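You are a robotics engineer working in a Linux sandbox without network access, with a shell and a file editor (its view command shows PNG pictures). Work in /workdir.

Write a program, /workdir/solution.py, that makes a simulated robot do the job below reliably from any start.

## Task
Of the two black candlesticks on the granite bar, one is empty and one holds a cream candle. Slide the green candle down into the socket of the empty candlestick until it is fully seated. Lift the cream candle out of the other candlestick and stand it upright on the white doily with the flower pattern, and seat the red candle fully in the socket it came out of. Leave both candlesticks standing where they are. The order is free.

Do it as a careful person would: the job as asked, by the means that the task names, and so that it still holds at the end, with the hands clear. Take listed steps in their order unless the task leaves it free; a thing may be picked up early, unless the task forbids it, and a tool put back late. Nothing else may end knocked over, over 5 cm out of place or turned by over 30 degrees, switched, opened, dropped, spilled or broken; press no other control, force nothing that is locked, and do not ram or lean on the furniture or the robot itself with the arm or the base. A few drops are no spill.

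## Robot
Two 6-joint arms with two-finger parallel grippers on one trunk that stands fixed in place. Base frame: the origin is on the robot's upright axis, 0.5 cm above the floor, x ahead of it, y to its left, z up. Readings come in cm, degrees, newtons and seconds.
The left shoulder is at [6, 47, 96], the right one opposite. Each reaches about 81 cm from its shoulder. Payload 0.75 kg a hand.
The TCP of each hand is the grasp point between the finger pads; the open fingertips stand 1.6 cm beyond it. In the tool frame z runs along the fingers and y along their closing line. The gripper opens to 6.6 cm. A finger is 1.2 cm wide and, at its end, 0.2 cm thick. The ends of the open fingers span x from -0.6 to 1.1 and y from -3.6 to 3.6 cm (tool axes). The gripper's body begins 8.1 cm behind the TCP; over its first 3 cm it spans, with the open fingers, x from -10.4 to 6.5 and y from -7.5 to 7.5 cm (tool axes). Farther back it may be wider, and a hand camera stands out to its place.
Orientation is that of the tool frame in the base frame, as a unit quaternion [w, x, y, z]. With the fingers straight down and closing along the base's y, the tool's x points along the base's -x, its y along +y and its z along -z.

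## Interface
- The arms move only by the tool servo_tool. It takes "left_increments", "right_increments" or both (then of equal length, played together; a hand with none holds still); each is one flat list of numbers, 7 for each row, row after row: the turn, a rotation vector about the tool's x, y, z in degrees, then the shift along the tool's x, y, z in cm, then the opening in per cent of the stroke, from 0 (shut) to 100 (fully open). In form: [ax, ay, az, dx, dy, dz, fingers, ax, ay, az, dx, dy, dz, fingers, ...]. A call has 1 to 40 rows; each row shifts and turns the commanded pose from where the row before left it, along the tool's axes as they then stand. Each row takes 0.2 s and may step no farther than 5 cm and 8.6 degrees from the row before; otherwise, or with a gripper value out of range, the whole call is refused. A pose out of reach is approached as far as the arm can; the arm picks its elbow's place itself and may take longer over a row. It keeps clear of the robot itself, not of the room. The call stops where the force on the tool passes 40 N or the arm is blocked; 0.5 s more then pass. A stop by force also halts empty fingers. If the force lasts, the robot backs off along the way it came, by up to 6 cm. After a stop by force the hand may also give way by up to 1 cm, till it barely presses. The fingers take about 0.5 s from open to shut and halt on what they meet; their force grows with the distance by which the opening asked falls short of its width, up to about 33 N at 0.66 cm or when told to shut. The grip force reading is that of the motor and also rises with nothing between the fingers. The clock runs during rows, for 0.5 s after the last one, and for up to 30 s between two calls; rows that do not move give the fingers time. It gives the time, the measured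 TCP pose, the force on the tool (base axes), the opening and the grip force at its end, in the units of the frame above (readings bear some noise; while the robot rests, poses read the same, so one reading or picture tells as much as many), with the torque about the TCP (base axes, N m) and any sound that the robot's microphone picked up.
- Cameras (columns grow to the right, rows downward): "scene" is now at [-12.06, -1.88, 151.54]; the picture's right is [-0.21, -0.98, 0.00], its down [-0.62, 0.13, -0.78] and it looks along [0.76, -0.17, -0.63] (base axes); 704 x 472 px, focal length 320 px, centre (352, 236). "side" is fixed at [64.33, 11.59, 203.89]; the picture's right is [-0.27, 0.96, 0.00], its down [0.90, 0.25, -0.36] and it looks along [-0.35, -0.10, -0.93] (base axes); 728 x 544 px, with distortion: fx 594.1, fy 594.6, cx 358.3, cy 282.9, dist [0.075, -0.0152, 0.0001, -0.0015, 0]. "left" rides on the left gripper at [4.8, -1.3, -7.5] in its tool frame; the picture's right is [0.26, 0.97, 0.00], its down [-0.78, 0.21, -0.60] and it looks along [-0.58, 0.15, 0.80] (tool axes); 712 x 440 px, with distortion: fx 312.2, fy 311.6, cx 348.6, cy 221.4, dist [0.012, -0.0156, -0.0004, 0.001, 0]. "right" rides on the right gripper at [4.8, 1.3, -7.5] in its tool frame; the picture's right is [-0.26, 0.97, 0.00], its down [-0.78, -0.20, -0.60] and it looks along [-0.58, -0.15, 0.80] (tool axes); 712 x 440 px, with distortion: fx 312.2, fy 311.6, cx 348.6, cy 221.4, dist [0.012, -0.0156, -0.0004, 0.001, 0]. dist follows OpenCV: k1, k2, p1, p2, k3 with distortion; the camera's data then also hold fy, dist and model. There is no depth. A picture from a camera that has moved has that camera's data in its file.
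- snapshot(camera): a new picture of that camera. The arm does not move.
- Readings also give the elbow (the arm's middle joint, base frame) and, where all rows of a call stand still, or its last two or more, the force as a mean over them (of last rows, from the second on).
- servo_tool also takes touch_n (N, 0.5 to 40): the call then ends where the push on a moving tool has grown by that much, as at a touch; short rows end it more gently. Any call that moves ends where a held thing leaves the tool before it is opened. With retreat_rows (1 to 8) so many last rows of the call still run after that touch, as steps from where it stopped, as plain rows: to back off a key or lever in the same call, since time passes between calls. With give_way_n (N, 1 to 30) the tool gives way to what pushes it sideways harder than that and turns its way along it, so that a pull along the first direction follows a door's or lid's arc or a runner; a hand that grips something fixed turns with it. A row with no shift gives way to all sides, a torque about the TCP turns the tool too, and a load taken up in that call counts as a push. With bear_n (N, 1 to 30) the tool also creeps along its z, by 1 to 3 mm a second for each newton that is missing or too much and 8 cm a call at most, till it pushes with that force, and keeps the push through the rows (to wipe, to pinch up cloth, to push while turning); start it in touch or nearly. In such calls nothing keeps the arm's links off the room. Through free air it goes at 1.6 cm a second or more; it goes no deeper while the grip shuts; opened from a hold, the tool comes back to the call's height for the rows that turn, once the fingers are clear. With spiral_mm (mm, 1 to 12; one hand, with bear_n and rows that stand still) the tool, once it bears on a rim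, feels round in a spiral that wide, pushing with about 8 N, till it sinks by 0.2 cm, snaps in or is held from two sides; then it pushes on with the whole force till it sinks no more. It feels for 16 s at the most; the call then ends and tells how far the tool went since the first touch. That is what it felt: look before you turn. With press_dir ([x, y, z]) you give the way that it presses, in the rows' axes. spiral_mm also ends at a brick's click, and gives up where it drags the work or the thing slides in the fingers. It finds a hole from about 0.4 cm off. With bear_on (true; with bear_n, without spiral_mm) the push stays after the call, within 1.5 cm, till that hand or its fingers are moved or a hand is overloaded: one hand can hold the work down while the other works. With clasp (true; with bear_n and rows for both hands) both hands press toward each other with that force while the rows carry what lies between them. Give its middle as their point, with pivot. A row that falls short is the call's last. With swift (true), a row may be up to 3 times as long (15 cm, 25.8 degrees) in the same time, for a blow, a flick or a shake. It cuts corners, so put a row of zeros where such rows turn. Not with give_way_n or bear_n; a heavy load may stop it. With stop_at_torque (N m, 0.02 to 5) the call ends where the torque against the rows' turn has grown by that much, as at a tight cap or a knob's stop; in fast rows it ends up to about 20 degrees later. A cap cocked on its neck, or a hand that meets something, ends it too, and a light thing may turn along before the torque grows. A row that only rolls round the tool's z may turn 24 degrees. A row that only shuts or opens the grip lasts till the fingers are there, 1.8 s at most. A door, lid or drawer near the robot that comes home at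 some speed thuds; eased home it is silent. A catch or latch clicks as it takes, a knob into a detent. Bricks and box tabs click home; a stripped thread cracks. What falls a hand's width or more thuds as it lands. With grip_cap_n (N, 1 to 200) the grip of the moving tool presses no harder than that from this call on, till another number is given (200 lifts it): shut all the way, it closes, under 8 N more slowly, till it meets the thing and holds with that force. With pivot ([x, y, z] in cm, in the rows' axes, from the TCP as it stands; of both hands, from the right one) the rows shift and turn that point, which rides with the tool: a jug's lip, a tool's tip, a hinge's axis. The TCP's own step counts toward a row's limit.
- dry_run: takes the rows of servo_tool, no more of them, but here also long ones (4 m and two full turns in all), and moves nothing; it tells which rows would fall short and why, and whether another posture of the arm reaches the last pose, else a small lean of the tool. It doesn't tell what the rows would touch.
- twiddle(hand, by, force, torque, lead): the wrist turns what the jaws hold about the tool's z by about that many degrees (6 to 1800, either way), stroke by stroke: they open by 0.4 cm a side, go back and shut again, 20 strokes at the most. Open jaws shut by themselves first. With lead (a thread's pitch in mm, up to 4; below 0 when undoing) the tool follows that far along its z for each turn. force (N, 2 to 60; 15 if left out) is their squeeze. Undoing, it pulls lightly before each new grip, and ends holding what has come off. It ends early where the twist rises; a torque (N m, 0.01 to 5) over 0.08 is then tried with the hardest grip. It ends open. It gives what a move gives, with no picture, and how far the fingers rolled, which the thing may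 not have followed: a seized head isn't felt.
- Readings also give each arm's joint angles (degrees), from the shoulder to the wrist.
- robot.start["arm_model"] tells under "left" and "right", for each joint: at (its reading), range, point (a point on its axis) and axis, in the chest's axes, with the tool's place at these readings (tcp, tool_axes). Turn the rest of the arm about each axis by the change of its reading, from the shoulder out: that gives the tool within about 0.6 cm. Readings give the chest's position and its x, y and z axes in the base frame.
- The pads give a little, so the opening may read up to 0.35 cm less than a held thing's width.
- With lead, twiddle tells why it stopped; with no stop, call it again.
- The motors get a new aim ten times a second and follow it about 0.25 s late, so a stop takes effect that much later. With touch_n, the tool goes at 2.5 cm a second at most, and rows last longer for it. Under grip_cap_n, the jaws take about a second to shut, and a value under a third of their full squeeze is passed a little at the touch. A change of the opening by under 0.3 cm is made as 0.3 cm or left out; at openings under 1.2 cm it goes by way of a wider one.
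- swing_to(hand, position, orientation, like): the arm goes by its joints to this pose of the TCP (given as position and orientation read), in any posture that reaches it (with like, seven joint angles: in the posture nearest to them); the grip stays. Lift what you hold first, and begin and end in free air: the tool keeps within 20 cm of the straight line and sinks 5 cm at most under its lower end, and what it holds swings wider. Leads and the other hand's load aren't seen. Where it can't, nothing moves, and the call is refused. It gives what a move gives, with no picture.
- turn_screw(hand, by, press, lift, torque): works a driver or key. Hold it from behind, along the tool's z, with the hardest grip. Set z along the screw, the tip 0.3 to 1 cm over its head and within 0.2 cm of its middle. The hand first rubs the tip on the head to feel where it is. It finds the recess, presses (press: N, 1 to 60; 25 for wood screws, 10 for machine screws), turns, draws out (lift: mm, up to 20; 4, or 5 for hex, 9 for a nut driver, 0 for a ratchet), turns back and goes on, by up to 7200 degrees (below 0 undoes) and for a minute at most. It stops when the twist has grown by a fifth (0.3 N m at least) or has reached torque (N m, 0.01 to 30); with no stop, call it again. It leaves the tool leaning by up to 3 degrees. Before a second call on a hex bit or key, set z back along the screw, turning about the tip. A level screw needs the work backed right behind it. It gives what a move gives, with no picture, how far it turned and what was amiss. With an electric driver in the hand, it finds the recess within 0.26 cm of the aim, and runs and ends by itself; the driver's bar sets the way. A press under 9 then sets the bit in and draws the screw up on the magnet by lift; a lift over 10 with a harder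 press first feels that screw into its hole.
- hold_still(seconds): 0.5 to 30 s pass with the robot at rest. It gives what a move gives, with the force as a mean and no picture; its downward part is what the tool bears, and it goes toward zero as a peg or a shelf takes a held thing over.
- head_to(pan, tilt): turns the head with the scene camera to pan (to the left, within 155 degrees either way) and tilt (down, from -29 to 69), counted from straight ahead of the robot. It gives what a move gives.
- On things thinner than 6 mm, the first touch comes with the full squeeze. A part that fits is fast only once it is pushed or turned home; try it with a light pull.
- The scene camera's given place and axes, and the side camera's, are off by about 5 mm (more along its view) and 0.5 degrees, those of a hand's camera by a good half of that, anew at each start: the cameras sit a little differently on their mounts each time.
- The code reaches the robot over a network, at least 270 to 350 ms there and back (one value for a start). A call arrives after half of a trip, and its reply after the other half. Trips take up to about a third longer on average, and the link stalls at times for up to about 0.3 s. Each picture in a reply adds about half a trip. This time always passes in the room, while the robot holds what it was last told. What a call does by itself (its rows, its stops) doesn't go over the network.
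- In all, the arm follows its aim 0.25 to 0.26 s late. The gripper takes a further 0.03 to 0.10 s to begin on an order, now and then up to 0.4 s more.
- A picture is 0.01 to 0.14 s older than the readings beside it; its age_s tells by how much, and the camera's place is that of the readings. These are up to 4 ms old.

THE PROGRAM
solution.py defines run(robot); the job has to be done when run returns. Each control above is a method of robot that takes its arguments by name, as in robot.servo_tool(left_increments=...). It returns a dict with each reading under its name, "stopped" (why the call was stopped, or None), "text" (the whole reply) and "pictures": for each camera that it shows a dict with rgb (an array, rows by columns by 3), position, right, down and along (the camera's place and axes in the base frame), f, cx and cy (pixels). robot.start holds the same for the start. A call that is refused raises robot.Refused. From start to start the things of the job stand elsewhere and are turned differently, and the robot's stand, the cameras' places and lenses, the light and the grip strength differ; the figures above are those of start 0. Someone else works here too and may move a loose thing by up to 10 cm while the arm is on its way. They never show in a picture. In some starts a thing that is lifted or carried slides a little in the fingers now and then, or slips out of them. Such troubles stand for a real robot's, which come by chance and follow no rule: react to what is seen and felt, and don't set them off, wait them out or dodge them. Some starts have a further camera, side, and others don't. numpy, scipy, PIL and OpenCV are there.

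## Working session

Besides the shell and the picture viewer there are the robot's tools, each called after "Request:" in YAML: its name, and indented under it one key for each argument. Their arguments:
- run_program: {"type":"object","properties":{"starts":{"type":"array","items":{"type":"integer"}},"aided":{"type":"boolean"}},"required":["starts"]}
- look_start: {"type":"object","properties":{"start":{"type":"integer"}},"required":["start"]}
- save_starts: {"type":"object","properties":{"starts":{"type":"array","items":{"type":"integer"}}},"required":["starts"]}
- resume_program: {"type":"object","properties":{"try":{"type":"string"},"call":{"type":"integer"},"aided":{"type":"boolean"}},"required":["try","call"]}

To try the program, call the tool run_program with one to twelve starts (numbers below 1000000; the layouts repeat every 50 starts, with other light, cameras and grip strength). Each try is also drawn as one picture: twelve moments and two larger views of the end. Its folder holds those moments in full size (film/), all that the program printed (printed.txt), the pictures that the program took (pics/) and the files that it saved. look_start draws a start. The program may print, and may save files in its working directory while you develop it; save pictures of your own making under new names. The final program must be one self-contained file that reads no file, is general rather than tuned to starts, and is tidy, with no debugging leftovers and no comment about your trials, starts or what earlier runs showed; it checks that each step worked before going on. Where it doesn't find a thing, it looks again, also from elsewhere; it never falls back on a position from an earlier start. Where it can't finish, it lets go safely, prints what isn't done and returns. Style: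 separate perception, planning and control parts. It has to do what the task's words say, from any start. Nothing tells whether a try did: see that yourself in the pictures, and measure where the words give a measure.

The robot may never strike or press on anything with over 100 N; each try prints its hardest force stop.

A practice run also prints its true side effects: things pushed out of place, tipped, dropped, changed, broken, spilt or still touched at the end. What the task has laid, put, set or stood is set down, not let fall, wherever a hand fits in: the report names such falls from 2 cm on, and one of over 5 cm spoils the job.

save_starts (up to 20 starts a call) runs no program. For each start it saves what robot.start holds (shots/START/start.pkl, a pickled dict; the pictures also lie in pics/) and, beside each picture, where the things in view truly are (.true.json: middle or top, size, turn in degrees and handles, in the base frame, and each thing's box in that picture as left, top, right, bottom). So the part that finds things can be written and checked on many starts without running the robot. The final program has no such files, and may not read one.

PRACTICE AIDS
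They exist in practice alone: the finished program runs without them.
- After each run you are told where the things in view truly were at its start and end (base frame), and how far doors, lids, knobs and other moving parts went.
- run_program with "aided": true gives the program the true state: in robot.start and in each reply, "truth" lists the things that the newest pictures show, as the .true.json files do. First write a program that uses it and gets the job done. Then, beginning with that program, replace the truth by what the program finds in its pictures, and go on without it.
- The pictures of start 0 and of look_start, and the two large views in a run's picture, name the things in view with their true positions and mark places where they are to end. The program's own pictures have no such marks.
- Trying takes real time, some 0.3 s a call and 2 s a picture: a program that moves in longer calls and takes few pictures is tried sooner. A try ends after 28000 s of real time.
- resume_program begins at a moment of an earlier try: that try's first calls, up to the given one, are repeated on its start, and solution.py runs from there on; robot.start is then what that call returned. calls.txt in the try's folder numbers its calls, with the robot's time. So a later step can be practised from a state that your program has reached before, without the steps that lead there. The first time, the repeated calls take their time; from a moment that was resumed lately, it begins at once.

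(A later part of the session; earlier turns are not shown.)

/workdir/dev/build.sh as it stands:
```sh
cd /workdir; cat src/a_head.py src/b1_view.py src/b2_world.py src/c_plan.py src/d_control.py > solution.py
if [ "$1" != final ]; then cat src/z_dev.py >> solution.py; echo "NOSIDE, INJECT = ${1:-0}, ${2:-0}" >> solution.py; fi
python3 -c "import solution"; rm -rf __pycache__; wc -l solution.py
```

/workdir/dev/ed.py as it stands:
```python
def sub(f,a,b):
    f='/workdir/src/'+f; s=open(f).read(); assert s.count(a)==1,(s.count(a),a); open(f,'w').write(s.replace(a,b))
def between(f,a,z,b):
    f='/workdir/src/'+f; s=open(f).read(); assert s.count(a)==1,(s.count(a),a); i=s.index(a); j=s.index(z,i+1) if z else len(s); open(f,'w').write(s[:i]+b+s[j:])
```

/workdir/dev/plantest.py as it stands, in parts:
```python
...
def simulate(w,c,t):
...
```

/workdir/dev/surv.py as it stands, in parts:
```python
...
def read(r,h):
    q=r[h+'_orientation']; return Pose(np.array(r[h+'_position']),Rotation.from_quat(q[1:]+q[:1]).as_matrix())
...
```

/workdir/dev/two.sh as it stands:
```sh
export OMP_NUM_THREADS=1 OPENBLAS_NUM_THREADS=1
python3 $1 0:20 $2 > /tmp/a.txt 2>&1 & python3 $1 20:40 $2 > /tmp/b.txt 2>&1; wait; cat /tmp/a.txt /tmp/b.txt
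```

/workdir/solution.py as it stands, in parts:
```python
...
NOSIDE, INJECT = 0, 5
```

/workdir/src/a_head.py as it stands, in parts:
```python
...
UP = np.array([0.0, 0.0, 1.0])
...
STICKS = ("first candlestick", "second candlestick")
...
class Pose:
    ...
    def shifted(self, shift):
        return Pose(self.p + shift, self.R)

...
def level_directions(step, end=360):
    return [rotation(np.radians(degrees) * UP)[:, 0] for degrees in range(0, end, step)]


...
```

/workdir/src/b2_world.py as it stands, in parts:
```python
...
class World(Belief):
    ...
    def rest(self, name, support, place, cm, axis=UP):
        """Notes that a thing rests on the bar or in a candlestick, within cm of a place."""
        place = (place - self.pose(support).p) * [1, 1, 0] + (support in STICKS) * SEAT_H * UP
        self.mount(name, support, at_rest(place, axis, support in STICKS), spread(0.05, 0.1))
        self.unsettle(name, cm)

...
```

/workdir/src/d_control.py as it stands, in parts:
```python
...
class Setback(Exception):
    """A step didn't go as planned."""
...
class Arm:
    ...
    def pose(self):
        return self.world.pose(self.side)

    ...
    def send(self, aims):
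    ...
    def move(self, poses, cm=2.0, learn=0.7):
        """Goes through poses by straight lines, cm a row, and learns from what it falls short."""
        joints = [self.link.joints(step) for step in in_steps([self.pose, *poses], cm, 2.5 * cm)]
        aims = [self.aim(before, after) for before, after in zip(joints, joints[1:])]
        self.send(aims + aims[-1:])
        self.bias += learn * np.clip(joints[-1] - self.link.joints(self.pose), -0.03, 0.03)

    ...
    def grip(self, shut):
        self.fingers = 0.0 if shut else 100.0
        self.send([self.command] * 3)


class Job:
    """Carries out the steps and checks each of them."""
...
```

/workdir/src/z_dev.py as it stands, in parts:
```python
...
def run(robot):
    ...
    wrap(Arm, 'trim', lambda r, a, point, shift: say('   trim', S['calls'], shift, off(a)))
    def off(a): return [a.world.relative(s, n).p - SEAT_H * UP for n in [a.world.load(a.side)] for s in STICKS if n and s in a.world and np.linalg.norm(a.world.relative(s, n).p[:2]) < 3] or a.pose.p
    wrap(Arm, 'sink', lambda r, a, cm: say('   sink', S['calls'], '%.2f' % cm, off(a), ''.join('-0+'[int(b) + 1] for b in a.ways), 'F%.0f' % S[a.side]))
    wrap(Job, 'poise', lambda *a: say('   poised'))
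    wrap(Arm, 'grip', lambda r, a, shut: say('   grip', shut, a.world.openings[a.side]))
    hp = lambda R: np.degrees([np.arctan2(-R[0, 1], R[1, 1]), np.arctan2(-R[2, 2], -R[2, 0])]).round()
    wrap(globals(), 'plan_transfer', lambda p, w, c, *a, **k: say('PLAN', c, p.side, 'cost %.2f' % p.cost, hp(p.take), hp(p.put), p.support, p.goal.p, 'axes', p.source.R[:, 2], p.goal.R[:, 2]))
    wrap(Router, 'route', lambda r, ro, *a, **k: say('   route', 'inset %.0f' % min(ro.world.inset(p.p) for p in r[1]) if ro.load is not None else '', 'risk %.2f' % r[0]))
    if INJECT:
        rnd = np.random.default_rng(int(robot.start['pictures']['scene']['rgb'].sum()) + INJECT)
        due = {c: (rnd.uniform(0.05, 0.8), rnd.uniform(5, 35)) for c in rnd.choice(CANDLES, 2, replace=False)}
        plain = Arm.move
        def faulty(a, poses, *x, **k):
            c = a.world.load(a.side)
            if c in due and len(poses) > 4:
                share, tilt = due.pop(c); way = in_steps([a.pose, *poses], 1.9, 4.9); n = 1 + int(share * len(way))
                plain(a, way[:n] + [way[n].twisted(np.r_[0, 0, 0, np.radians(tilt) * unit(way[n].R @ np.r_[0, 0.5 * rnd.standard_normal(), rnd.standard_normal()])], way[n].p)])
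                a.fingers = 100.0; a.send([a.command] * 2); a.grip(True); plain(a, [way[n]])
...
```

```bash
cd /workdir && python3 - <<'E'
s=open('dev/plantest.py').read()
s=s.replace('''    else:
        rnd=''','''    elif sys.argv[2]=='tipped':
        rnd=np.random.default_rng(k); i=[0,0,1,2][k%4]
        for c,tt in jobs[:i]: w.rest(c,tt if tt in STICKS else 'bar',w.pose(tt).p,.1)
        c=jobs[i][0]; s=STICKS[c!='green']; tilt=np.radians(rnd.choice([20,71,71,90,109])); hd=rnd.integers(360)
        w.rest(c,s,w.pose(s).p,.1,level_directions(1)[hd]*np.sin(tilt)+np.cos(tilt)*UP)
        print(k,'tilt %d to %d'%(np.degrees(tilt),hd),simulate(w,*jobs[i]),'%.0fs'%(time.time()-t),flush=True)
    else:
        rnd=''')
open('dev/plantest.py','w').write(s)
E
bash dev/two.sh dev/plantest.py tipped; bash dev/two.sh dev/plantest.py fallen
```

```text
0 tilt 109 to 229 c r 1.7 (49,29>-132,138) 0.2 0.1/i-5 2s
1 tilt 71 to 184 c r 1.9 (2,59>-138,130) 0.6 0.9/i-1 2s
2 tilt 109 to 94 g l 2.7 (-84,21>162,130) 0.2 0.9/i6 RELAY g l 0.1 (-18,38>-30,38) 0.2 0.8/i9 2s
3 tilt 109 to 30 r l 2.9 (-60,42>-45,60) 0.1 0.3/i9 RELAY r l 0.8 (45,124>-60,34) 0.6 0.1/i6 2s
4 tilt 90 to 339 c r 3.0 (69,48>0,72) 0.1 0.2/i8 RELAY c r 1.1 (-90,128>72,38) 0.5 0.3/i2 3s
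5 tilt 90 to 289 c r 0.7 (109,28>90,118) 0.2 0.1/i11 1s
6 tilt 71 to 193 g l 11.5 (21,21>18,90) 7.9 0.9/i4 RELAY g l 0.2 (-72,30>-36,30) 0.1 0.6/i10 2s
7 tilt 109 to 225 r r 1.9 (45,25>-114,134) 0.1 0.1/i-2 RELAY r r 0.0 (54,46>54,46) 0.2 0.4/i6 2s
8 tilt 90 to 117 c r 4.2 (27,42>-180,114) 0.1 0.4/i1 RELAY c r 1.2 (-90,128>48,38) 0.4 0.3/i-2 3s
9 tilt 71 to 313 c r 3.7 (43,36>-45,42) 0.1 0.2/i8 RELAY c r 1.4 (-135,132>72,42) 0.7 0.3/i4 3s
10 tilt 90 to 344 g l 3.4 (-106,30>0,42) 0.2 0.3/i9 RELAY g l 1.3 (90,116>-30,26) 0.8 0.2/i5 2s
11 tilt 20 to 46 r r 0.0 (46,54>54,34) 0.2 0.3/i5 1s
12 tilt 90 to 90 c l 10.5 (-90,32>108,122) 0.1 2.0/i-2 RELAY c l 5.6 (-84,30>-84,30) 0.1 2.1/i6 RELAY c r 2.4 (60,26>54,26) 0.1 0.3 0.3/i13 4s
13 tilt 109 to 311 c r 2.3 (129,21>-102,130) 1.5 0.2/i4 2s
14 tilt 20 to 299 g l 0.4 (-38,40>-24,22) 0.1 0.5/i10 1s
15 tilt 109 to 249 r r 1.8 (69,21>-60,130) 0.1 0.4/i9 RELAY r r 0.2 (96,46>54,46) 0.2 0.1/i9 2s
16 tilt 71 to 204 c r 1.4 (24,47>-120,118) 0.1 0.5/i4 1s
17 tilt 90 to 304 c r 2.8 (34,42>-45,48) 0.1 0.1/i10 RELAY c r 1.1 (-135,132>72,42) 0.3 0.1/i4 3s
18 tilt 109 to 143 g l 1.9 (-37,25>90,134) 0.1 0.1/i8 RELAY g l 0.2 (-78,30>-30,30) 0.0 0.7/i8 2s
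19 tilt 71 to 151 r r 4.2 (61,36>0,30) 0.1 0.1/i8 RELAY r r 4.4 (0,30>0,24) 0.2 0.7/i9 RELAY r r 6.9 (0,24>-180,108) 0.2 1.7/i-4 RELAY r r 1.5 (-90,132>42,42) 0.6 0.3/i0 5s
20 tilt 109 to 100 c l 13.5 (-80,29>168,138) FAIL 1s
21 tilt 71 to 281 c r 3.8 (103,43>180,114) 3.7 2.3/i-3 2s
22 tilt 90 to 131 g l 1.9 (-49,40>156,130) 0.1 0.5/i-0 RELAY g l 0.2 (-24,38>-42,38) 0.2 0.9/i9 2s
23 tilt 20 to 249 r r 0.1 (63,26>48,46) 0.2 0.7/i10 1s
24 tilt 71 to 118 c l 2.2 (-62,55>-162,126) 0.1 0.5/i3 RELAY c l 12.4 (18,50>-54,50) FAIL 3s
25 tilt 71 to 57 c l 7.9 (-33,30>0,72) 0.1 0.7/i8 RELAY c l 6.9 (90,120>-42,30) 0.2 1.9/i5 3s
26 tilt 109 to 176 g l 2.1 (-4,21>108,130) 0.1 0.3/i-0 RELAY g l 0.1 (-72,46>-42,46) 0.2 0.1/i5 2s
27 tilt 20 to 251 r r 0.2 (60,22>48,42) 0.2 0.7/i12 1s
28 tilt 90 to 306 c r 3.0 (126,20>-72,110) 0.4 0.6/i7 RELAY c r 0.5 (66,50>30,50) 0.1 0.1/i11 2s
29 tilt 109 to 18 c r 3.4 (108,30>0,72) 0.1 0.1/i10 RELAY c r 1.1 (-90,124>78,34) 0.5 0.1/i0 3s
30 tilt 20 to 84 g l 0.2 (-79,35>-36,54) 0.2 0.3/i12 1s
31 tilt 71 to 325 r r 3.6 (55,48>0,84) 0.1 0.1/i7 RELAY r r 0.8 (-90,132>54,42) 0.2 0.1/i1 2s
32 tilt 109 to 57 c l 4.5 (-121,21>66,130) 0.2 0.5/i6 RELAY c l 1.4 (-18,54>-42,54) 0.1 0.7/i8 RELAY c l 4.0 (-48,42>-60,42) 0.6 0.6/i16 RELAY c l 5.9 (-66,30>-36,30) 1.4 0.7/i16 6s
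33 tilt 109 to 159 c r 1.7 (-21,21>-132,130) 0.1 0.2/i-2 2s
34 tilt 20 to 1 g l 4.5 (-27,27>180,100) 0.2 0.5/i3 RELAY g l 1.2 (180,120>-42,30) 0.0 1.0/i3 2s
35 tilt 20 to 121 r r 0.3 (69,46>48,34) 0.1 0.8/i6 1s
36 tilt 71 to 65 c l 15.5 (-25,24>135,156) FAIL 1s
37 tilt 20 to 253 c r 0.3 (67,22>30,42) 0.2 0.1/i10 1s
38 tilt 71 to 174 g l 1.7 (-6,55>168,126) 0.1 0.2/i6 RELAY g l 0.0 (-24,46>-36,46) 0.2 0.1/i7 2s
39 tilt 109 to 180 r r 2.2 (0,21>-78,130) 0.1 0.2/i1 RELAY r r 0.1 (84,46>54,46) 0.2 0.2/i8 2s
0 gap 1.1 c r 11.4 (-114,122>0,32) 0.3 1.0/i-14 RELAY c r 20.6 (0,48>90,48) FAIL 3s
1 gap 1.0 g l 20.0 (-1,66>0,42) FAIL 1s
2 gap 4.4 r r 4.3 (120,48>45,48) 0.2 0.3/i-5 RELAY r l 2.9 (45,120>-84,30) 0.0 1.5 0.1/i8 RELAY r r 1.0 (30,30>48,30) 0.0 0.2 0.5/i5 4s
3 gap 5.2 c r 1.2 (-112,132>36,42) 0.2 0.1/i3 1s
4 gap 1.9 g l 2.9 (163,128>-42,38) 0.2 1.2/i2 1s
5 gap 1.0 r r 5.8 (82,48>0,60) 0.3 1.0/i2 RELAY r r 1.4 (-90,128>66,38) 0.2 0.1/i11 3s
6 gap 3.7 c r 5.1 (153,112>54,22) 1.0 0.7/i-2 2s
7 gap 4.1 g l 4.7 (19,64>-45,64) 1.2 0.6/i6 RELAY g l 0.9 (-45,112>-42,22) 0.5 0.1/i9 2s
8 gap 3.0 r r 6.4 (51,48>0,48) 0.2 0.1/i1 RELAY r r 5.3 (0,36>45,36) 0.1 0.1/i6 RELAY r l 3.6 (45,132>-54,42) 0.0 0.3 1.4/i2 5s
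9 gap 8.2 c r 1.0 (-129,132>72,42) 0.2 0.1/i3 1s
10 gap 0.7 g l 5.7 (12,38>-180,128) 0.2 0.9/i0 RELAY g l 2.4 (0,112>-24,22) 2.0 0.6/i8 4s
11 gap 5.3 r r 5.7 (84,42>0,36) 0.1 0.3/i3 RELAY r r 5.1 (180,138>0,72) 0.1 1.3/i-16 RELAY r r 0.8 (-90,132>54,42) 0.5 0.1/i1 3s
12 gap 6.0 c r 28.2 (119,54>45,48) FAIL 1s
13 gap 1.6 g r 4.7 (31,42>-45,66) 0.1 0.6/i-7 RELAY g r 1.4 (-135,116>54,26) 0.2 1.0/i6 2s
14 gap 5.6 r r 0.9 (-87,132>48,42) 0.2 0.2/i-0 1s
15 gap 7.0 c r 2.3 (69,66>0,60) 0.1 0.1/i16 RELAY c r 0.8 (90,132>42,42) 0.2 0.0/i17 4s
16 gap 1.2 g l 8.5 (-164,108>-180,108) 1.7 0.9/i0 RELAY g l 2.8 (-90,48>0,48) 0.1 0.2/i7 RELAY g l 0.9 (90,132>-36,42) 0.2 0.9/i6 4s
17 gap 9.7 r r 3.2 (107,48>0,60) 0.1 0.1/i6 RELAY r r 1.2 (-90,132>48,42) 0.2 0.1/i7 2s
18 gap 11.9 c r 3.2 (12,48>-45,42) 0.1 0.3/i10 RELAY c r 1.1 (-135,132>36,42) 0.2 0.0/i2 3s
19 gap 12.9 g l 3.3 (35,48>-90,42) 0.1 0.1/i8 RELAY g l 1.4 (180,112>-30,22) 0.1 1.0/i8 2s
20 gap 10.0 r r 5.7 (60,42>-90,132) 0.2 0.1/i4 RELAY r r 3.3 (0,66>90,48) 0.4 0.1/i11 RELAY r r 1.4 (180,112>42,22) 0.8 0.3/i1 3s
21 gap 10.8 c r 15.5 (15,42>135,144) FAIL 1s
22 gap 6.0 g l 3.6 (-85,48>0,42) 0.3 0.0/i8 RELAY g l 1.7 (90,112>-30,22) 0.7 0.4/i-0 3s
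23 gap 0.6 r r 8.0 (38,52>0,52) 0.2 1.0/i-15 RELAY r r 3.1 (90,54>0,66) 0.2 0.1/i9 RELAY r r 1.0 (-90,132>48,42) 0.2 0.3/i3 3s
24 gap 5.1 c r 18.4 (74,54>90,54) FAIL 1s
25 gap 4.1 g l 2.9 (-34,36>0,48) 0.1 0.3/i6 RELAY g l 1.1 (90,124>-30,34) 0.5 0.2/i4 2s
26 gap 3.3 r r 3.1 (4,42>0,48) 0.1 0.5/i-6 RELAY r r 1.1 (-90,132>54,42) 0.2 0.3/i3 2s
27 gap 6.2 c r 3.3 (66,66>45,66) 0.2 0.1/i19 RELAY c r 1.2 (135,124>36,34) 0.2 0.1/i15 3s
28 gap 5.9 g l 9.5 (-67,92>0,92) 1.6 1.5/i4 RELAY g l 0.9 (180,132>-30,42) 0.2 0.3/i5 2s
29 gap 8.6 r r 1.7 (-154,128>54,38) 0.7 0.3/i1 2s
30 gap 13.6 c r 5.9 (42,42>-135,132) 0.2 0.0/i5 RELAY c r 3.4 (-45,48>45,48) 0.3 0.0/i10 RELAY c r 1.5 (-45,48>-108,138) 0.6 0.0/i5 6s
31 gap 3.7 g l 2.9 (-67,42>0,48) 0.1 0.4/i0 RELAY g l 1.0 (90,132>-42,42) 0.2 0.2/i1 2s
32 gap 7.4 r r 0.9 (-125,132>60,42) 0.2 0.1/i2 1s
33 gap 2.3 c r 17.0 (100,84>0,48) FAIL 1s
34 gap 1.9 g l 1.4 (178,120>-42,30) 0.0 1.0/i2 1s
35 gap 5.5 r r 3.8 (98,36>180,138) 0.1 0.3/i-5 RELAY r r 3.6 (0,42>0,24) 0.1 0.9/i8 RELAY r l 3.9 (-90,32>72,122) 0.0 0.1 0.2/i9 RELAY r l 0.4 (-12,30>-54,30) 0.1 1.4/i12 5s
36 gap 3.3 c r 30.0 (-9,60>45,48) FAIL 1s
37 gap 4.8 g l 3.2 (10,60>0,42) 0.8 0.6/i11 RELAY g l 0.9 (90,128>-24,38) 0.2 0.9/i9 2s
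38 gap 3.8 r r 4.0 (108,48>90,48) 0.1 0.3/i9 RELAY r r 1.4 (180,112>72,22) 0.8 0.2/i-1 2s
39 gap 1.0 c r 7.6 (-163,102>45,48) 2.8 2.0/i3 RELAY c r 1.3 (-45,40>-114,130) 0.4 0.0/i4 3s
```

```bash
cd /workdir/dev && python3 - <<'E'
from ed import *
sub('z_dev.py','''    if INJECT:
''','''    if INJECT >= 100:
        rnd = np.random.default_rng(int(robot.start['pictures']['scene']['rgb'].sum()) + INJECT)
        due = {'green', 'red'}
        plain = Job.line_up
        def faulty(j, c, plan):
            a = j.arms[plan.side]
            if c in due:
                due.discard(c); shift = rnd.uniform(0.9, 1.6) * level_directions(1)[rnd.integers(360)] + rnd.uniform(1, 4) * UP
                a.move([a.pose.shifted(shift)], 0.5)
                a.fingers = 100.0; a.send([a.command] * 3); a.move([a.pose.shifted(-5 * a.pose.R[:, 2])]); a.grip(True)
                raise Setback('INJECTED drop of %s at %s' % (c, shift))
            return plain(j, c, plan)
        Job.line_up = faulty
    elif INJECT:
''')
E
cd ..; bash dev/build.sh 1 100
```

```text
1552 solution.py
```

Request:
run_program:
  starts: [22,25,26,28]
  aided: true

```text
start 22: the program ran to its end; ended at 410 s after 215 calls; force stops 0; side effects: none; picture: runs/017_start22/film.png
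truly, at the start (base frame, cm): votive candle middle [36.1, -6.2, 89.6], turned 168.0 degrees; candlestick socket top [49.0, 5.4, 112.0], turned -163.0 degrees; votive candle middle [43.1, -17.6, 114.8], turned -42.0 degrees; lace doily middle [69.4, -25.1, 86.9], its own corners [[44.9, -24.3, 86.9], [75.1, -47.7, 87.0], [92.9, -26.2, 86.9], [62.7, -2.9, 86.9]], 100% lying open; votive candle middle [54.9, -26.9, 89.7], turned -42.0 degrees; candlestick socket top [43.1, -17.6, 112.0], turned -42.0 degrees; candlestick middle [43.1, -17.6, 100.2], turned -42.0 degrees; souvenir magnet middle [63.6, -75.3, 117.6], turned -132.0 degrees
truly, at the end (base frame, cm): votive candle middle [48.9, 5.5, 114.8], turned 157.0 degrees; candlestick socket top [49.0, 5.4, 112.0], turned -163.0 degrees; votive candle middle [73.1, -27.9, 89.7], turned -54.0 degrees; lace doily middle [69.4, -25.1, 86.9], its own corners [[44.9, -24.3, 86.9], [75.1, -47.7, 87.0], [92.9, -26.2, 86.9], [62.7, -2.9, 86.9]], 100% lying open; votive candle middle [43.0, -17.7, 114.8], turned -76.0 degrees; candlestick socket top [43.1, -17.6, 112.0], turned -42.0 degrees; candlestick middle [43.1, -17.6, 100.2], turned -42.0 degrees
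[57] Setback: the candle left the fingers
[149] Setback: the candle left the fingers
[153] Setback: no clear way for the right hand
[153] Setback: no clear way for the right hand
[153] Setback: no clear way for the right hand
[215] Done: the green and red candles are seated and the cream one stands on the doily.
[215] end t=409 cpu=63

start 25: the program ran to its end; ended at 381 s after 189 calls; force stops 0; side effects: none; picture: runs/017_start25/film.png
truly, at the start (base frame, cm): votive candle middle [31.1, 7.1, 89.5], turned -12.0 degrees; candlestick socket top [50.6, 23.0, 111.9], turned 44.0 degrees; votive candle middle [43.0, 1.3, 114.7], turned 47.0 degrees; lace doily middle [67.2, -11.3, 86.8], its own corners [[42.8, -9.8, 86.8], [72.2, -34.0, 86.9], [90.7, -13.1, 86.8], [61.2, 11.1, 86.8]], 100% lying open; votive candle middle [52.7, -12.6, 89.6], turned -44.0 degrees; candlestick socket top [43.0, 1.3, 111.9], turned 47.0 degrees; flower magnet middle [49.6, -72.1, 116.8], turned -134.0 degrees; souvenir magnet middle [59.8, -61.4, 117.6], turned -134.0 degrees; village magnet middle [60.6, -60.6, 127.1], turned -134.0 degrees; candlestick middle [50.6, 23.0, 100.1], turned 44.0 degrees; village magnet middle [66.1, -54.8, 122.3], turned -134.0 degrees; village magnet middle [65.1, -55.6, 131.5], turned -134.0 degrees; freezer door middle [51.8, -74.2, 138.5], turned to 0.0 degrees (shut 0.0, open 110.0); village magnet middle [66.5, -54.1, 138.1], turned -134.0 degrees
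truly, at the end (base frame, cm): votive candle middle [50.6, 23.1, 114.7], turned 42.0 degrees; candlestick socket top [50.6, 23.0, 111.9], turned 44.0 degrees; votive candle middle [68.9, -17.0, 89.6], turned 40.0 degrees; lace doily middle [67.2, -11.3, 86.8], its own corners [[42.8, -9.8, 86.8], [72.2, -34.0, 86.9], [90.7, -13.1, 86.8], [61.2, 11.1, 86.8]], 100% lying open; votive candle middle [43.0, 1.4, 114.7], turned -41.0 degrees; candlestick socket top [43.0, 1.3, 111.9], turned 47.0 degrees; candlestick middle [50.6, 23.0, 100.1], turned 44.0 degrees; village magnet middle [60.6, -60.6, 127.1], turned -134.0 degrees; village magnet middle [59.9, -61.3, 134.2], turned -134.0 degrees; souvenir magnet middle [59.8, -61.4, 117.6], turned -134.0 degrees; village magnet middle [65.1, -55.6, 131.5], turned -134.0 degrees; village magnet middle [66.1, -54.8, 122.3], turned -134.0 degrees; village magnet middle [55.8, -65.6, 144.4], turned -134.0 degrees; flower magnet middle [59.3, -61.7, 144.5], turned -134.0 degrees; village magnet middle [66.5, -54.1, 138.1], turned -134.0 degrees
truly, parts that move: freezer door turns from 0 (shut) to 110 (open) degrees: 0 at the start, 0 to 0 on the way, 0 at the end
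[56] Setback: the candle left the fingers
[121] Setback: the candle left the fingers
[189] Done: the green and red candles are seated and the cream one stands on the doily.
[189] end t=379 cpu=54

start 26: the program ran to its end; ended at 388 s after 198 calls; force stops 0; side effects: none; picture: runs/017_start26/film.png
truly, at the start (base frame, cm): votive candle middle [28.6, 6.0, 90.4], turned -8.0 degrees; candlestick socket top [42.1, 15.7, 112.8], turned 117.0 degrees; votive candle middle [38.0, -3.2, 115.6], turned -47.0 degrees; lace doily middle [63.4, -13.2, 87.7], its own corners [[39.1, -10.0, 87.7], [66.9, -36.2, 87.8], [86.7, -16.6, 87.7], [59.0, 9.6, 87.7]], 100% lying open; votive candle middle [48.8, -13.6, 90.4], turned -47.0 degrees; candlestick socket top [38.0, -3.2, 112.8], turned -47.0 degrees; souvenir magnet middle [52.7, -62.7, 118.4], turned -137.0 degrees; flower magnet middle [41.8, -72.7, 117.7], turned -137.0 degrees; village magnet middle [53.5, -61.9, 128.0], turned -137.0 degrees; village magnet middle [59.4, -56.5, 123.2], turned -137.0 degrees; round magnet middle [47.5, -67.2, 133.5], turned -137.0 degrees; village magnet middle [52.8, -62.6, 135.1], turned -137.0 degrees; village magnet middle [58.3, -57.3, 132.4], turned -137.0 degrees; candlestick middle [42.1, 15.7, 100.9], turned 117.0 degrees; village magnet middle [59.9, -55.9, 139.0], turned -137.0 degrees; freezer door middle [43.8, -75.0, 139.3], turned to 0.0 degrees (shut 0.0, open 110.0)
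truly, at the end (base frame, cm): votive candle middle [42.1, 15.8, 115.6], turned -25.0 degrees; candlestick socket top [42.1, 15.7, 112.8], turned 118.0 degrees; votive candle middle [66.9, -15.7, 90.4], turned -71.0 degrees; lace doily middle [63.4, -13.2, 87.7], its own corners [[39.1, -10.0, 87.7], [66.9, -36.2, 87.8], [86.7, -16.6, 87.7], [59.0, 9.6, 87.7]], 100% lying open; votive candle middle [38.0, -3.1, 115.6], turned -154.0 degrees; candlestick socket top [38.0, -3.2, 112.8], turned -48.0 degrees; village magnet middle [53.5, -61.9, 128.0], turned -137.0 degrees; souvenir magnet middle [52.7, -62.7, 118.4], turned -137.0 degrees; village magnet middle [52.8, -62.6, 135.1], turned -137.0 degrees; village magnet middle [58.3, -57.3, 132.4], turned -137.0 degrees; village magnet middle [59.4, -56.5, 123.2], turned -137.0 degrees; flower magnet middle [42.0, -72.5, 123.5], turned -137.0 degrees; candlestick middle [42.1, 15.7, 100.9], turned 118.0 degrees; flower magnet middle [41.7, -72.8, 132.5], turned -137.0 degrees; flower magnet middle [41.8, -72.7, 117.7], turned -137.0 degrees; village magnet middle [59.9, -55.9, 139.0], turned -137.0 degrees
truly, parts that move: freezer door turns from 0 (shut) to 110 (open) degrees: 0 at the start, 0 to 0 on the way, 0 at the end
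[57] Setback: the candle left the fingers
[119] Setback: the candle left the fingers
[198] Done: the green and red candles are seated and the cream one stands on the doily.
[198] end t=386 cpu=54

start 28: the program ran to its end; ended at 432 s after 223 calls; force stops 0; side effects: none; picture: runs/017_start28/film.png
truly, at the start (base frame, cm): votive candle middle [40.7, 10.4, 88.7], turned 121.0 degrees; candlestick socket top [54.8, 19.3, 111.1], turned 27.0 degrees; votive candle middle [32.8, 2.9, 113.9], turned -111.0 degrees; lace doily middle [66.8, -11.8, 86.0], its own corners [[42.3, -12.1, 86.1], [73.5, -34.1, 86.1], [90.3, -11.9, 86.1], [59.2, 10.1, 86.1]], 100% lying open; votive candle middle [52.4, -14.2, 88.8], turned -39.0 degrees; candlestick socket top [32.8, 2.9, 111.1], turned -111.0 degrees; round magnet middle [58.6, -67.5, 121.2], turned -129.0 degrees; flower magnet middle [53.7, -73.8, 116.0], turned -129.0 degrees; souvenir magnet middle [63.1, -62.3, 116.8], turned -129.0 degrees; village magnet middle [63.8, -61.5, 126.3], turned -129.0 degrees; round magnet middle [58.5, -67.5, 131.9], turned -129.0 degrees; flower magnet middle [53.6, -73.8, 130.9], turned -129.0 degrees; village magnet middle [68.9, -55.2, 121.5], turned -129.0 degrees; village magnet middle [63.2, -62.2, 133.4], turned -129.0 degrees; round magnet middle [45.0, -84.0, 123.3], turned -129.0 degrees; candlestick middle [54.8, 19.3, 99.3], turned 27.0 degrees
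truly, at the end (base frame, cm): votive candle middle [54.8, 19.4, 113.9], turned 71.0 degrees; candlestick socket top [54.8, 19.3, 111.1], turned 27.0 degrees; votive candle middle [68.3, -16.2, 88.8], turned -129.0 degrees; lace doily middle [66.8, -11.8, 86.0], its own corners [[42.3, -12.1, 86.1], [73.5, -34.1, 86.1], [90.3, -11.9, 86.1], [59.2, 10.1, 86.1]], 100% lying open; votive candle middle [32.8, 3.0, 113.9], turned -48.0 degrees; candlestick socket top [32.8, 2.9, 111.1], turned -111.0 degrees; round magnet middle [58.6, -67.5, 121.2], turned -129.0 degrees; village magnet middle [63.8, -61.5, 126.3], turned -129.0 degrees; round magnet middle [58.5, -67.5, 131.9], turned -129.0 degrees; village magnet middle [63.2, -62.2, 133.4], turned -129.0 degrees; souvenir magnet middle [63.1, -62.3, 116.8], turned -129.0 degrees; candlestick middle [54.8, 19.3, 99.3], turned 27.0 degrees; flower magnet middle [53.9, -73.5, 121.9], turned -129.0 degrees; village magnet middle [67.9, -56.2, 130.7], turned -129.0 degrees; flower magnet middle [53.6, -73.8, 130.9], turned -129.0 degrees
[36] Setback: the green candle isn't as planned for
[58] Setback: the candle left the fingers
[149] Setback: the candle left the fingers
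[158] Setback: the red candle isn't as planned for
[223] Done: the green and red candles are seated and the cream one stands on the doily.
[223] end t=431 cpu=60
```

```bash
cd /workdir && cat > dev/brief.py <<'E'
import sys,re
for d in sys.argv[1:]:
    print('==',d); last=''
    for l in open(d+'/dev.txt'):
        l=re.sub(r'array|(?<=[ \[]) +','',l.rstrip())
        if l.startswith(' err'): last=l
        if l.startswith('PLAN'):
            c=l.split()[1][:2]; print(re.sub(r'(\.\d)\d',r'\1',l).replace(' candlestick',''),'|',*re.findall(c+r'\[[^\]]*\](?: tilt \S+)?',last))
        elif l.startswith('##') and 'SOUND' not in l: print(l[:100], re.findall(r'tilt \S+',last) if 'one:' in l else '')
E
python3 dev/brief.py runs/017_start*
```

```text
== runs/017_start22
PLAN cream right cost 0.1 [36. 42.] [24. 42.] bar [73.0 -27.5 86.8] axes [0. 0. 1.] [0. 0. 1.] | cr[0.02 0.44 -0.17] tilt 0/0
PLAN green left cost 0.0 [-36. 38.] [-42. 38.] second [48.6 5.3 112.3] axes [0. 0. 1.] [0. 0. 1.] | gr[-0.16 -0.07 0.35]
## Setback: the candle left the fingers 
PLAN green left cost 1.1 [-63. 22.] [-60. 58.] bar [36. -6. 87.1] axes [-0.2 0.5 0.8] [0. 0. 1.] | gr[-0.07 -0.24 0.2 ] tilt 36/38
PLAN green left cost 0.0 [-36. 34.] [-42. 34.] second [48.9 5.3 112.2 ] axes [0. 0. 1.] [0. 0. 1.] | gr[-0.07 -0.14 0.22]
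PLAN red right cost 0.0 [54. 46.] [36. 46.] first [43.0 -17.6 112.2] axes [0. 0. 1.] [0. 0. 1.] | re[-0.04 0.03 0.17]
## Setback: the candle left the fingers 
PLAN red right cost 2.9 [110. 48.] [-0. 60.] bar [60. -27.2 89.7] axes [0.8 0.3 0.3] [-0. -1. 0.] | re[0.09 -0.03 0.12] tilt 70/70
## Setback: no clear way for the right hand 
PLAN red right cost 2.9 [110. 48.] [-0. 60.] bar [60. -27.2 89.7] axes [0.8 0.3 0.3] [-0. -1. 0.] | re[0.09 -0.03 0.12] tilt 70/70
## Setback: no clear way for the right hand 
PLAN red right cost 2.9 [110. 48.] [-0. 60.] bar [60. -27.2 89.7] axes [0.8 0.3 0.3] [-0. -1. 0.] | re[0.09 -0.03 0.12] tilt 70/70
## Setback: no clear way for the right hand 
PLAN red right cost 3.1 [110. 36.] [-0. 60.] bar [60. -27.2 89.7] axes [0.8 0.3 0.3] [-0. -1. 0.] | re[0.09 -0.03 0.12] tilt 70/70
PLAN red right cost 0.7 [-89. 132.] [36. 42.] first [43.1 -17.6 112.1] axes [0.0 -1. 0. ] [0. 0. 1.] | re[0.07 0.05 0.12] tilt 90/90
## Done: the green and red candles are seated and the cream one stands on the doily. ['tilt 0/0', 'tilt 1/0']
## end t=409 cpu=63 
== runs/017_start25
PLAN cream right cost 0.3 [54. 34.] [48. 34.] bar [69.1 -16.8 87.0] axes [0. 0. 1.] [0. 0. 1.] | cr[0.3 -0.4 0.18] tilt 0/0
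PLAN green left cost 0.0 [-84. 46.] [-30. 46.] first [50.9 23.0 112.2] axes [0. 0. 1.] [0. 0. 1.] | gr[0.46 -0.13 0.38]
## Setback: the candle left the fingers 
PLAN green left cost 0.0 [-30. 46.] [-30. 46.] first [50.6 22.9 112.2] axes [0. 0. 1.] [0. 0. 1.] | gr[-0.01 -0.12 0.28] tilt 1/0
PLAN red right cost 0.0 [60. 34.] [54. 34.] second [43.1 1.2 112.2] axes [0. 0. 1.] [0. 0. 1.] | re[0.21 -0.01 0.25]
## Setback: the candle left the fingers 
PLAN red left cost 3.7 [6. 24.] [-45. 60.] bar [37.9 19.9 89.8] axes [0.0 -0.9 0.3] [-0.7 -0.7 0. ] | re[0.17 -0.06 0.23] tilt 70/71
PLAN red left cost 0.7 [-135. 128.] [-48. 38.] second [43.1 1.3 112.2] axes [-0.7 -0.7 0. ] [0. 0. 1.] | re[0.03 -0.01 0.31] tilt 90/90
## Done: the green and red candles are seated and the cream one stands on the doily. ['tilt 1/0', 'tilt 0/0']
## end t=379 cpu=54 
== runs/017_start26
PLAN cream right cost 0.1 [54. 46.] [30. 46.] bar [66.8 -15.7 87.7] axes [0. 0. 1.] [0. 0. 1.] | cr[0.54 0.09 -0.07] tilt 0/0
PLAN green left cost 0.0 [-36. 46.] [-42. 46.] second [42.3 15.8 112.7] axes [0. 0. 1.] [0. 0. 1.] | gr[0.24 0.23 0.03]
## Setback: the candle left the fingers 
PLAN green left cost 0.0 [-42. 46.] [-42. 46.] second [41.8 16.0 112.9] axes [0. 0. 1.] [0. 0. 1.] | gr[-0.27 0.42 0.14] tilt 1/0
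PLAN red right cost 0.0 [60. 46.] [54. 46.] first [37.6 -2.7 112.9] axes [0. 0. 1.] [0. 0. 1.] | re[-0.21 0.39 0.2 ]
## Setback: the candle left the fingers 
PLAN red left cost 4.0 [-50. 30.] [45. 48.] bar [31.9 10.0 90.4] axes [0.7 0.6 0.3] [-0.7 0.7 0. ] | re[-0.37 0.35 0.21] tilt 69/70
PLAN red left cost 1.3 [135. 124.] [-60. 34.] first [37.6 -2.8 112.8] axes [-0.7 0.7 -0. ] [0. 0. 1.] | re[-0.24 0.29 0.15] tilt 90/90
## Done: the green and red candles are seated and the cream one stands on the doily. ['tilt 0/0', 'tilt 1/0']
## end t=386 cpu=54 
== runs/017_start28
PLAN cream right cost 0.3 [60. 42.] [42. 42.] bar [68.4 -15.7 85.6] axes [0. 0. 1.] [0. 0. 1.] | cr[0.13 0.73 -0.47] tilt 0/0
PLAN green left cost 0.2 [-84. 46.] [-30. 46.] first [54.8 19.9 110.8] axes [0. 0. 1.] [0. 0. 1.] | gr[0.03 0.66 -0.21]
## Setback: the green candle isn't as planned for 
PLAN green left cost 0.6 [-0. 42.] [-30. 42.] first [54.7 19.5 111.1 ] axes [0. 0. 1.] [0. 0. 1.] | gr[-0.08 0.33 0.04]
## Setback: the candle left the fingers 
PLAN green left cost 1.7 [-53. 22.] [-48. 90.] bar [36. 18. 86.1] axes [-0.5 0.7 0.3] [0. 0. 1.] | gr[-0.08 0.12 0.05] tilt 68/68
PLAN green left cost 0.0 [-18. 46.] [-30. 46.] first [54.7 19.3 111.2] axes [0. 0. 1.] [0. 0. 1.] | gr[0.09 0.02 0.16]
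PLAN red right cost 0.0 [12. 42.] [60. 42.] second [32.9 2.9 111.2] axes [0. 0. 1.] [0. 0. 1.] | re[0.07 0.04 0.1 ]
## Setback: the candle left the fingers 
PLAN red left cost 0.0 [-60. 46.] [-60. 46.] second [32.8 2.9 111.2] axes [0. 0. 1.] [0. 0. 1.] | re[-0.46 -0.05 0.32] tilt 8/57
## Setback: the red candle isn't as planned for 
PLAN red left cost 5.0 [-2. 43.] [180. 76.] bar [38.7 18. 88.8] axes [0.8 -0.0 0.5] [-1. 0. 0.] | re[0.08 -0.08 0.08] tilt 57/57
PLAN red left cost 0.9 [-179. 132.] [-60. 42.] second [32.8 2.8 111.3] axes [-1. -0.0 -0. ] [0. 0. 1.] | re[-0.02 -0.16 0.2 ] tilt 90/90
## Done: the green and red candles are seated and the cream one stands on the doily. ['tilt 1/0', 'tilt 1/0']
## end t=431 cpu=60 
```

```bash
cd /workdir && python3 dev/brief.py runs/016_start2[134]; grep -B3 "grip False" runs/016_start24/dev.txt | cut -c1-120 | grep -v "^--\|err\|LOOK\|seated"; grep -l "dropped" runs/01[1-7]*/*.txt runs/01[1-7]*/*.json 2>/dev/null; ls runs/016_start24 | grep -v jpg
```

```text
== runs/016_start21
PLAN cream right cost 0.4 [48. 38.] [30. 38.] bar [72.0 -17.5 86.8] axes [0. 0. 1.] [0. 0. 1.] | cr[-0.24 0.31 -0.06] tilt 0/0
PLAN green left cost 0.0 [-30. 38.] [-36. 38.] first [55.7 14.4 111.9] axes [0. 0. 1.] [0. 0. 1.] | gr[-0.22 0.41 0.09]
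## Setback: the candle left the fingers 
PLAN green left cost 0.0 [-72. 38.] [-36. 38.] first [55.7 14.0 112.0] axes [0. 0. 1.] [0. 0. 1.] | gr[-0.24 0. 0.17]
PLAN red right cost 0.0 [54. 46.] [48. 46.] second [42.9 -8.3 112.0] axes [0. 0. 1.] [0. 0. 1.] | re[-0.39 -0.03 0.16]
## Setback: the candle left the fingers 
PLAN red right cost 0.0 [48. 50.] [48. 50.] second [42.9 -8.2 112. ] axes [0. 0. 1.] [0. 0. 1.] | re[-0.31 -0.05 0.14]
## Done: the green and red candles are seated and the cream one stands on the doily. ['tilt 1/0', 'tilt 1/0']
## end t=307 cpu=57 
== runs/016_start23
PLAN cream right cost 0.1 [48. 42.] [36. 42.] bar [69.3 -18.0 87.1] axes [0. 0. 1.] [0. 0. 1.] | cr[0.22 -0.39 -0.37] tilt 0/0
## Setback: the candle left the fingers 
PLAN cream right cost 2.9 [19. 42.] [-45. 42.] bar [67.9 -28.0 90.0] axes [0.3 -0.9 -0. ] [-0.7 -0.7 -0. ] | cr[0.32 -0.68 0.06] tilt 90/90
PLAN cream right cost 1.0 [-136. 132.] [48. 42.] bar [67. -20. 87.5] axes [-0.7 -0.6 -0. ] [0. 0. 1.] | cr[-0.05 -0.45 0.09] tilt 90/90
PLAN green left cost 0.1 [-30. 42.] [-36. 42.] second [50.7 11.7 112.5 ] axes [0. 0. 1.] [0. 0. 1.] | gr[0.45 -0.42 0.02]
PLAN red right cost 0.0 [54. 46.] [48. 46.] first [41.1 -5.4 112.5] axes [0. 0. 1.] [0. 0. 1.] | re[0.02 -0.46 0.08] tilt 0/1
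## Setback: the candle left the fingers 
PLAN red right cost 0.0 [6. 46.] [48. 46.] first [41.1 -5.4 112.5] axes [0. 0. 1.] [0. 0. 1.] | re[0.04 -0.4 0.06]
## Done: the green and red candles are seated and the cream one stands on the doily. ['tilt 1/0', 'tilt 1/0']
## end t=356 cpu=59 
== runs/016_start24
PLAN cream right cost 0.9 [60. 26.] [60. 26.] bar [65.0 -6.5 86.5] axes [0. 0. 1.] [0. 0. 1.] | cr[0.22 0.25 0.27] tilt 0/0
## Setback: the candle left the fingers 
PLAN cream right cost 6.7 [-118. 126.] [-0. 48.] bar [36. 2.7 89.0] axes [-0.8 0.4 -0. ] [-0. -1. -0.] | cr[0.35 0.43 0.12] tilt 90/90
PLAN cream right cost 2.4 [-91. 120.] [54. 30.] bar [65.0 -6.5 86.3] axes [-0.0 -1. -0. ] [0. 0. 1.] | cr[0.16 0.15 0.08] tilt 90/90
PLAN green left cost 0.0 [-36. 46.] [-30. 46.] first [43.1 26.9 111.3] axes [0. 0. 1.] [0. 0. 1.] | gr[0.14 0.1 0.1 ]
## Setback: the candle left the fingers 
PLAN green left cost 0.0 [-36. 42.] [-30. 42.] first [43.2 26.9 111.3 ] axes [0. 0. 1.] [0. 0. 1.] | gr[0.15 0.14 0.02]
PLAN red left cost 0.3 [-6. 34.] [-36. 34.] second [39.5 10.9 111.3] axes [0. 0. 1.] [0. 0. 1.] | re[0.33 0.35 -0.01]
## Done: the green and red candles are seated and the cream one stands on the doily. ['tilt 1/0', 'tilt 1/0']
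## end t=366 cpu=64 
   move 20 r 25 to [ 56.7  -4.2 105.7] off [ 0.11 -0.01  0.27] -+--++ F25
## SOUND ['heard: thud']
## Setback: the candle left the fingers
   grip False 6.61
   sink 50 0.40 [34.8  -0.06 89.78] -++--+ F6
   sink 51 0.40 [34.85 -0.1  89.43] -++--+ F7
   sink 52 0.40 [34.89 -0.12 89.26] -++--+ F7
   grip False 6.61
   sink 76 0.40 [65.12 -6.63 90.66] -+++-- F7
   sink 77 0.40 [65.14 -6.66 90.28] -+++-- F5
   sink 78 0.40 [65.21 -6.59 90.27] -+++-- F8
   grip False 6.61
   move 100 l 7 to [ 27.   15.3 100.7] off [-0.06 -0.22  0.18] ++--++ F18
## SOUND ['heard: thud']
## Setback: the candle left the fingers
   grip False 6.61
     held [ 0.23 -0.12  3.84] pitch 41.7 roll -0.5 [array([-0.09,  0.11,  0.03])]
   grip False 6.61
     held [ 0.81 -0.01  3.79] pitch 35.7 roll 0.1 [array([-0.05,  0.1 ,  0.11])]
   grip False 6.61
calls.txt
dev.txt
film
film.png
log.pkl
pics
printed.txt
solution.py
```

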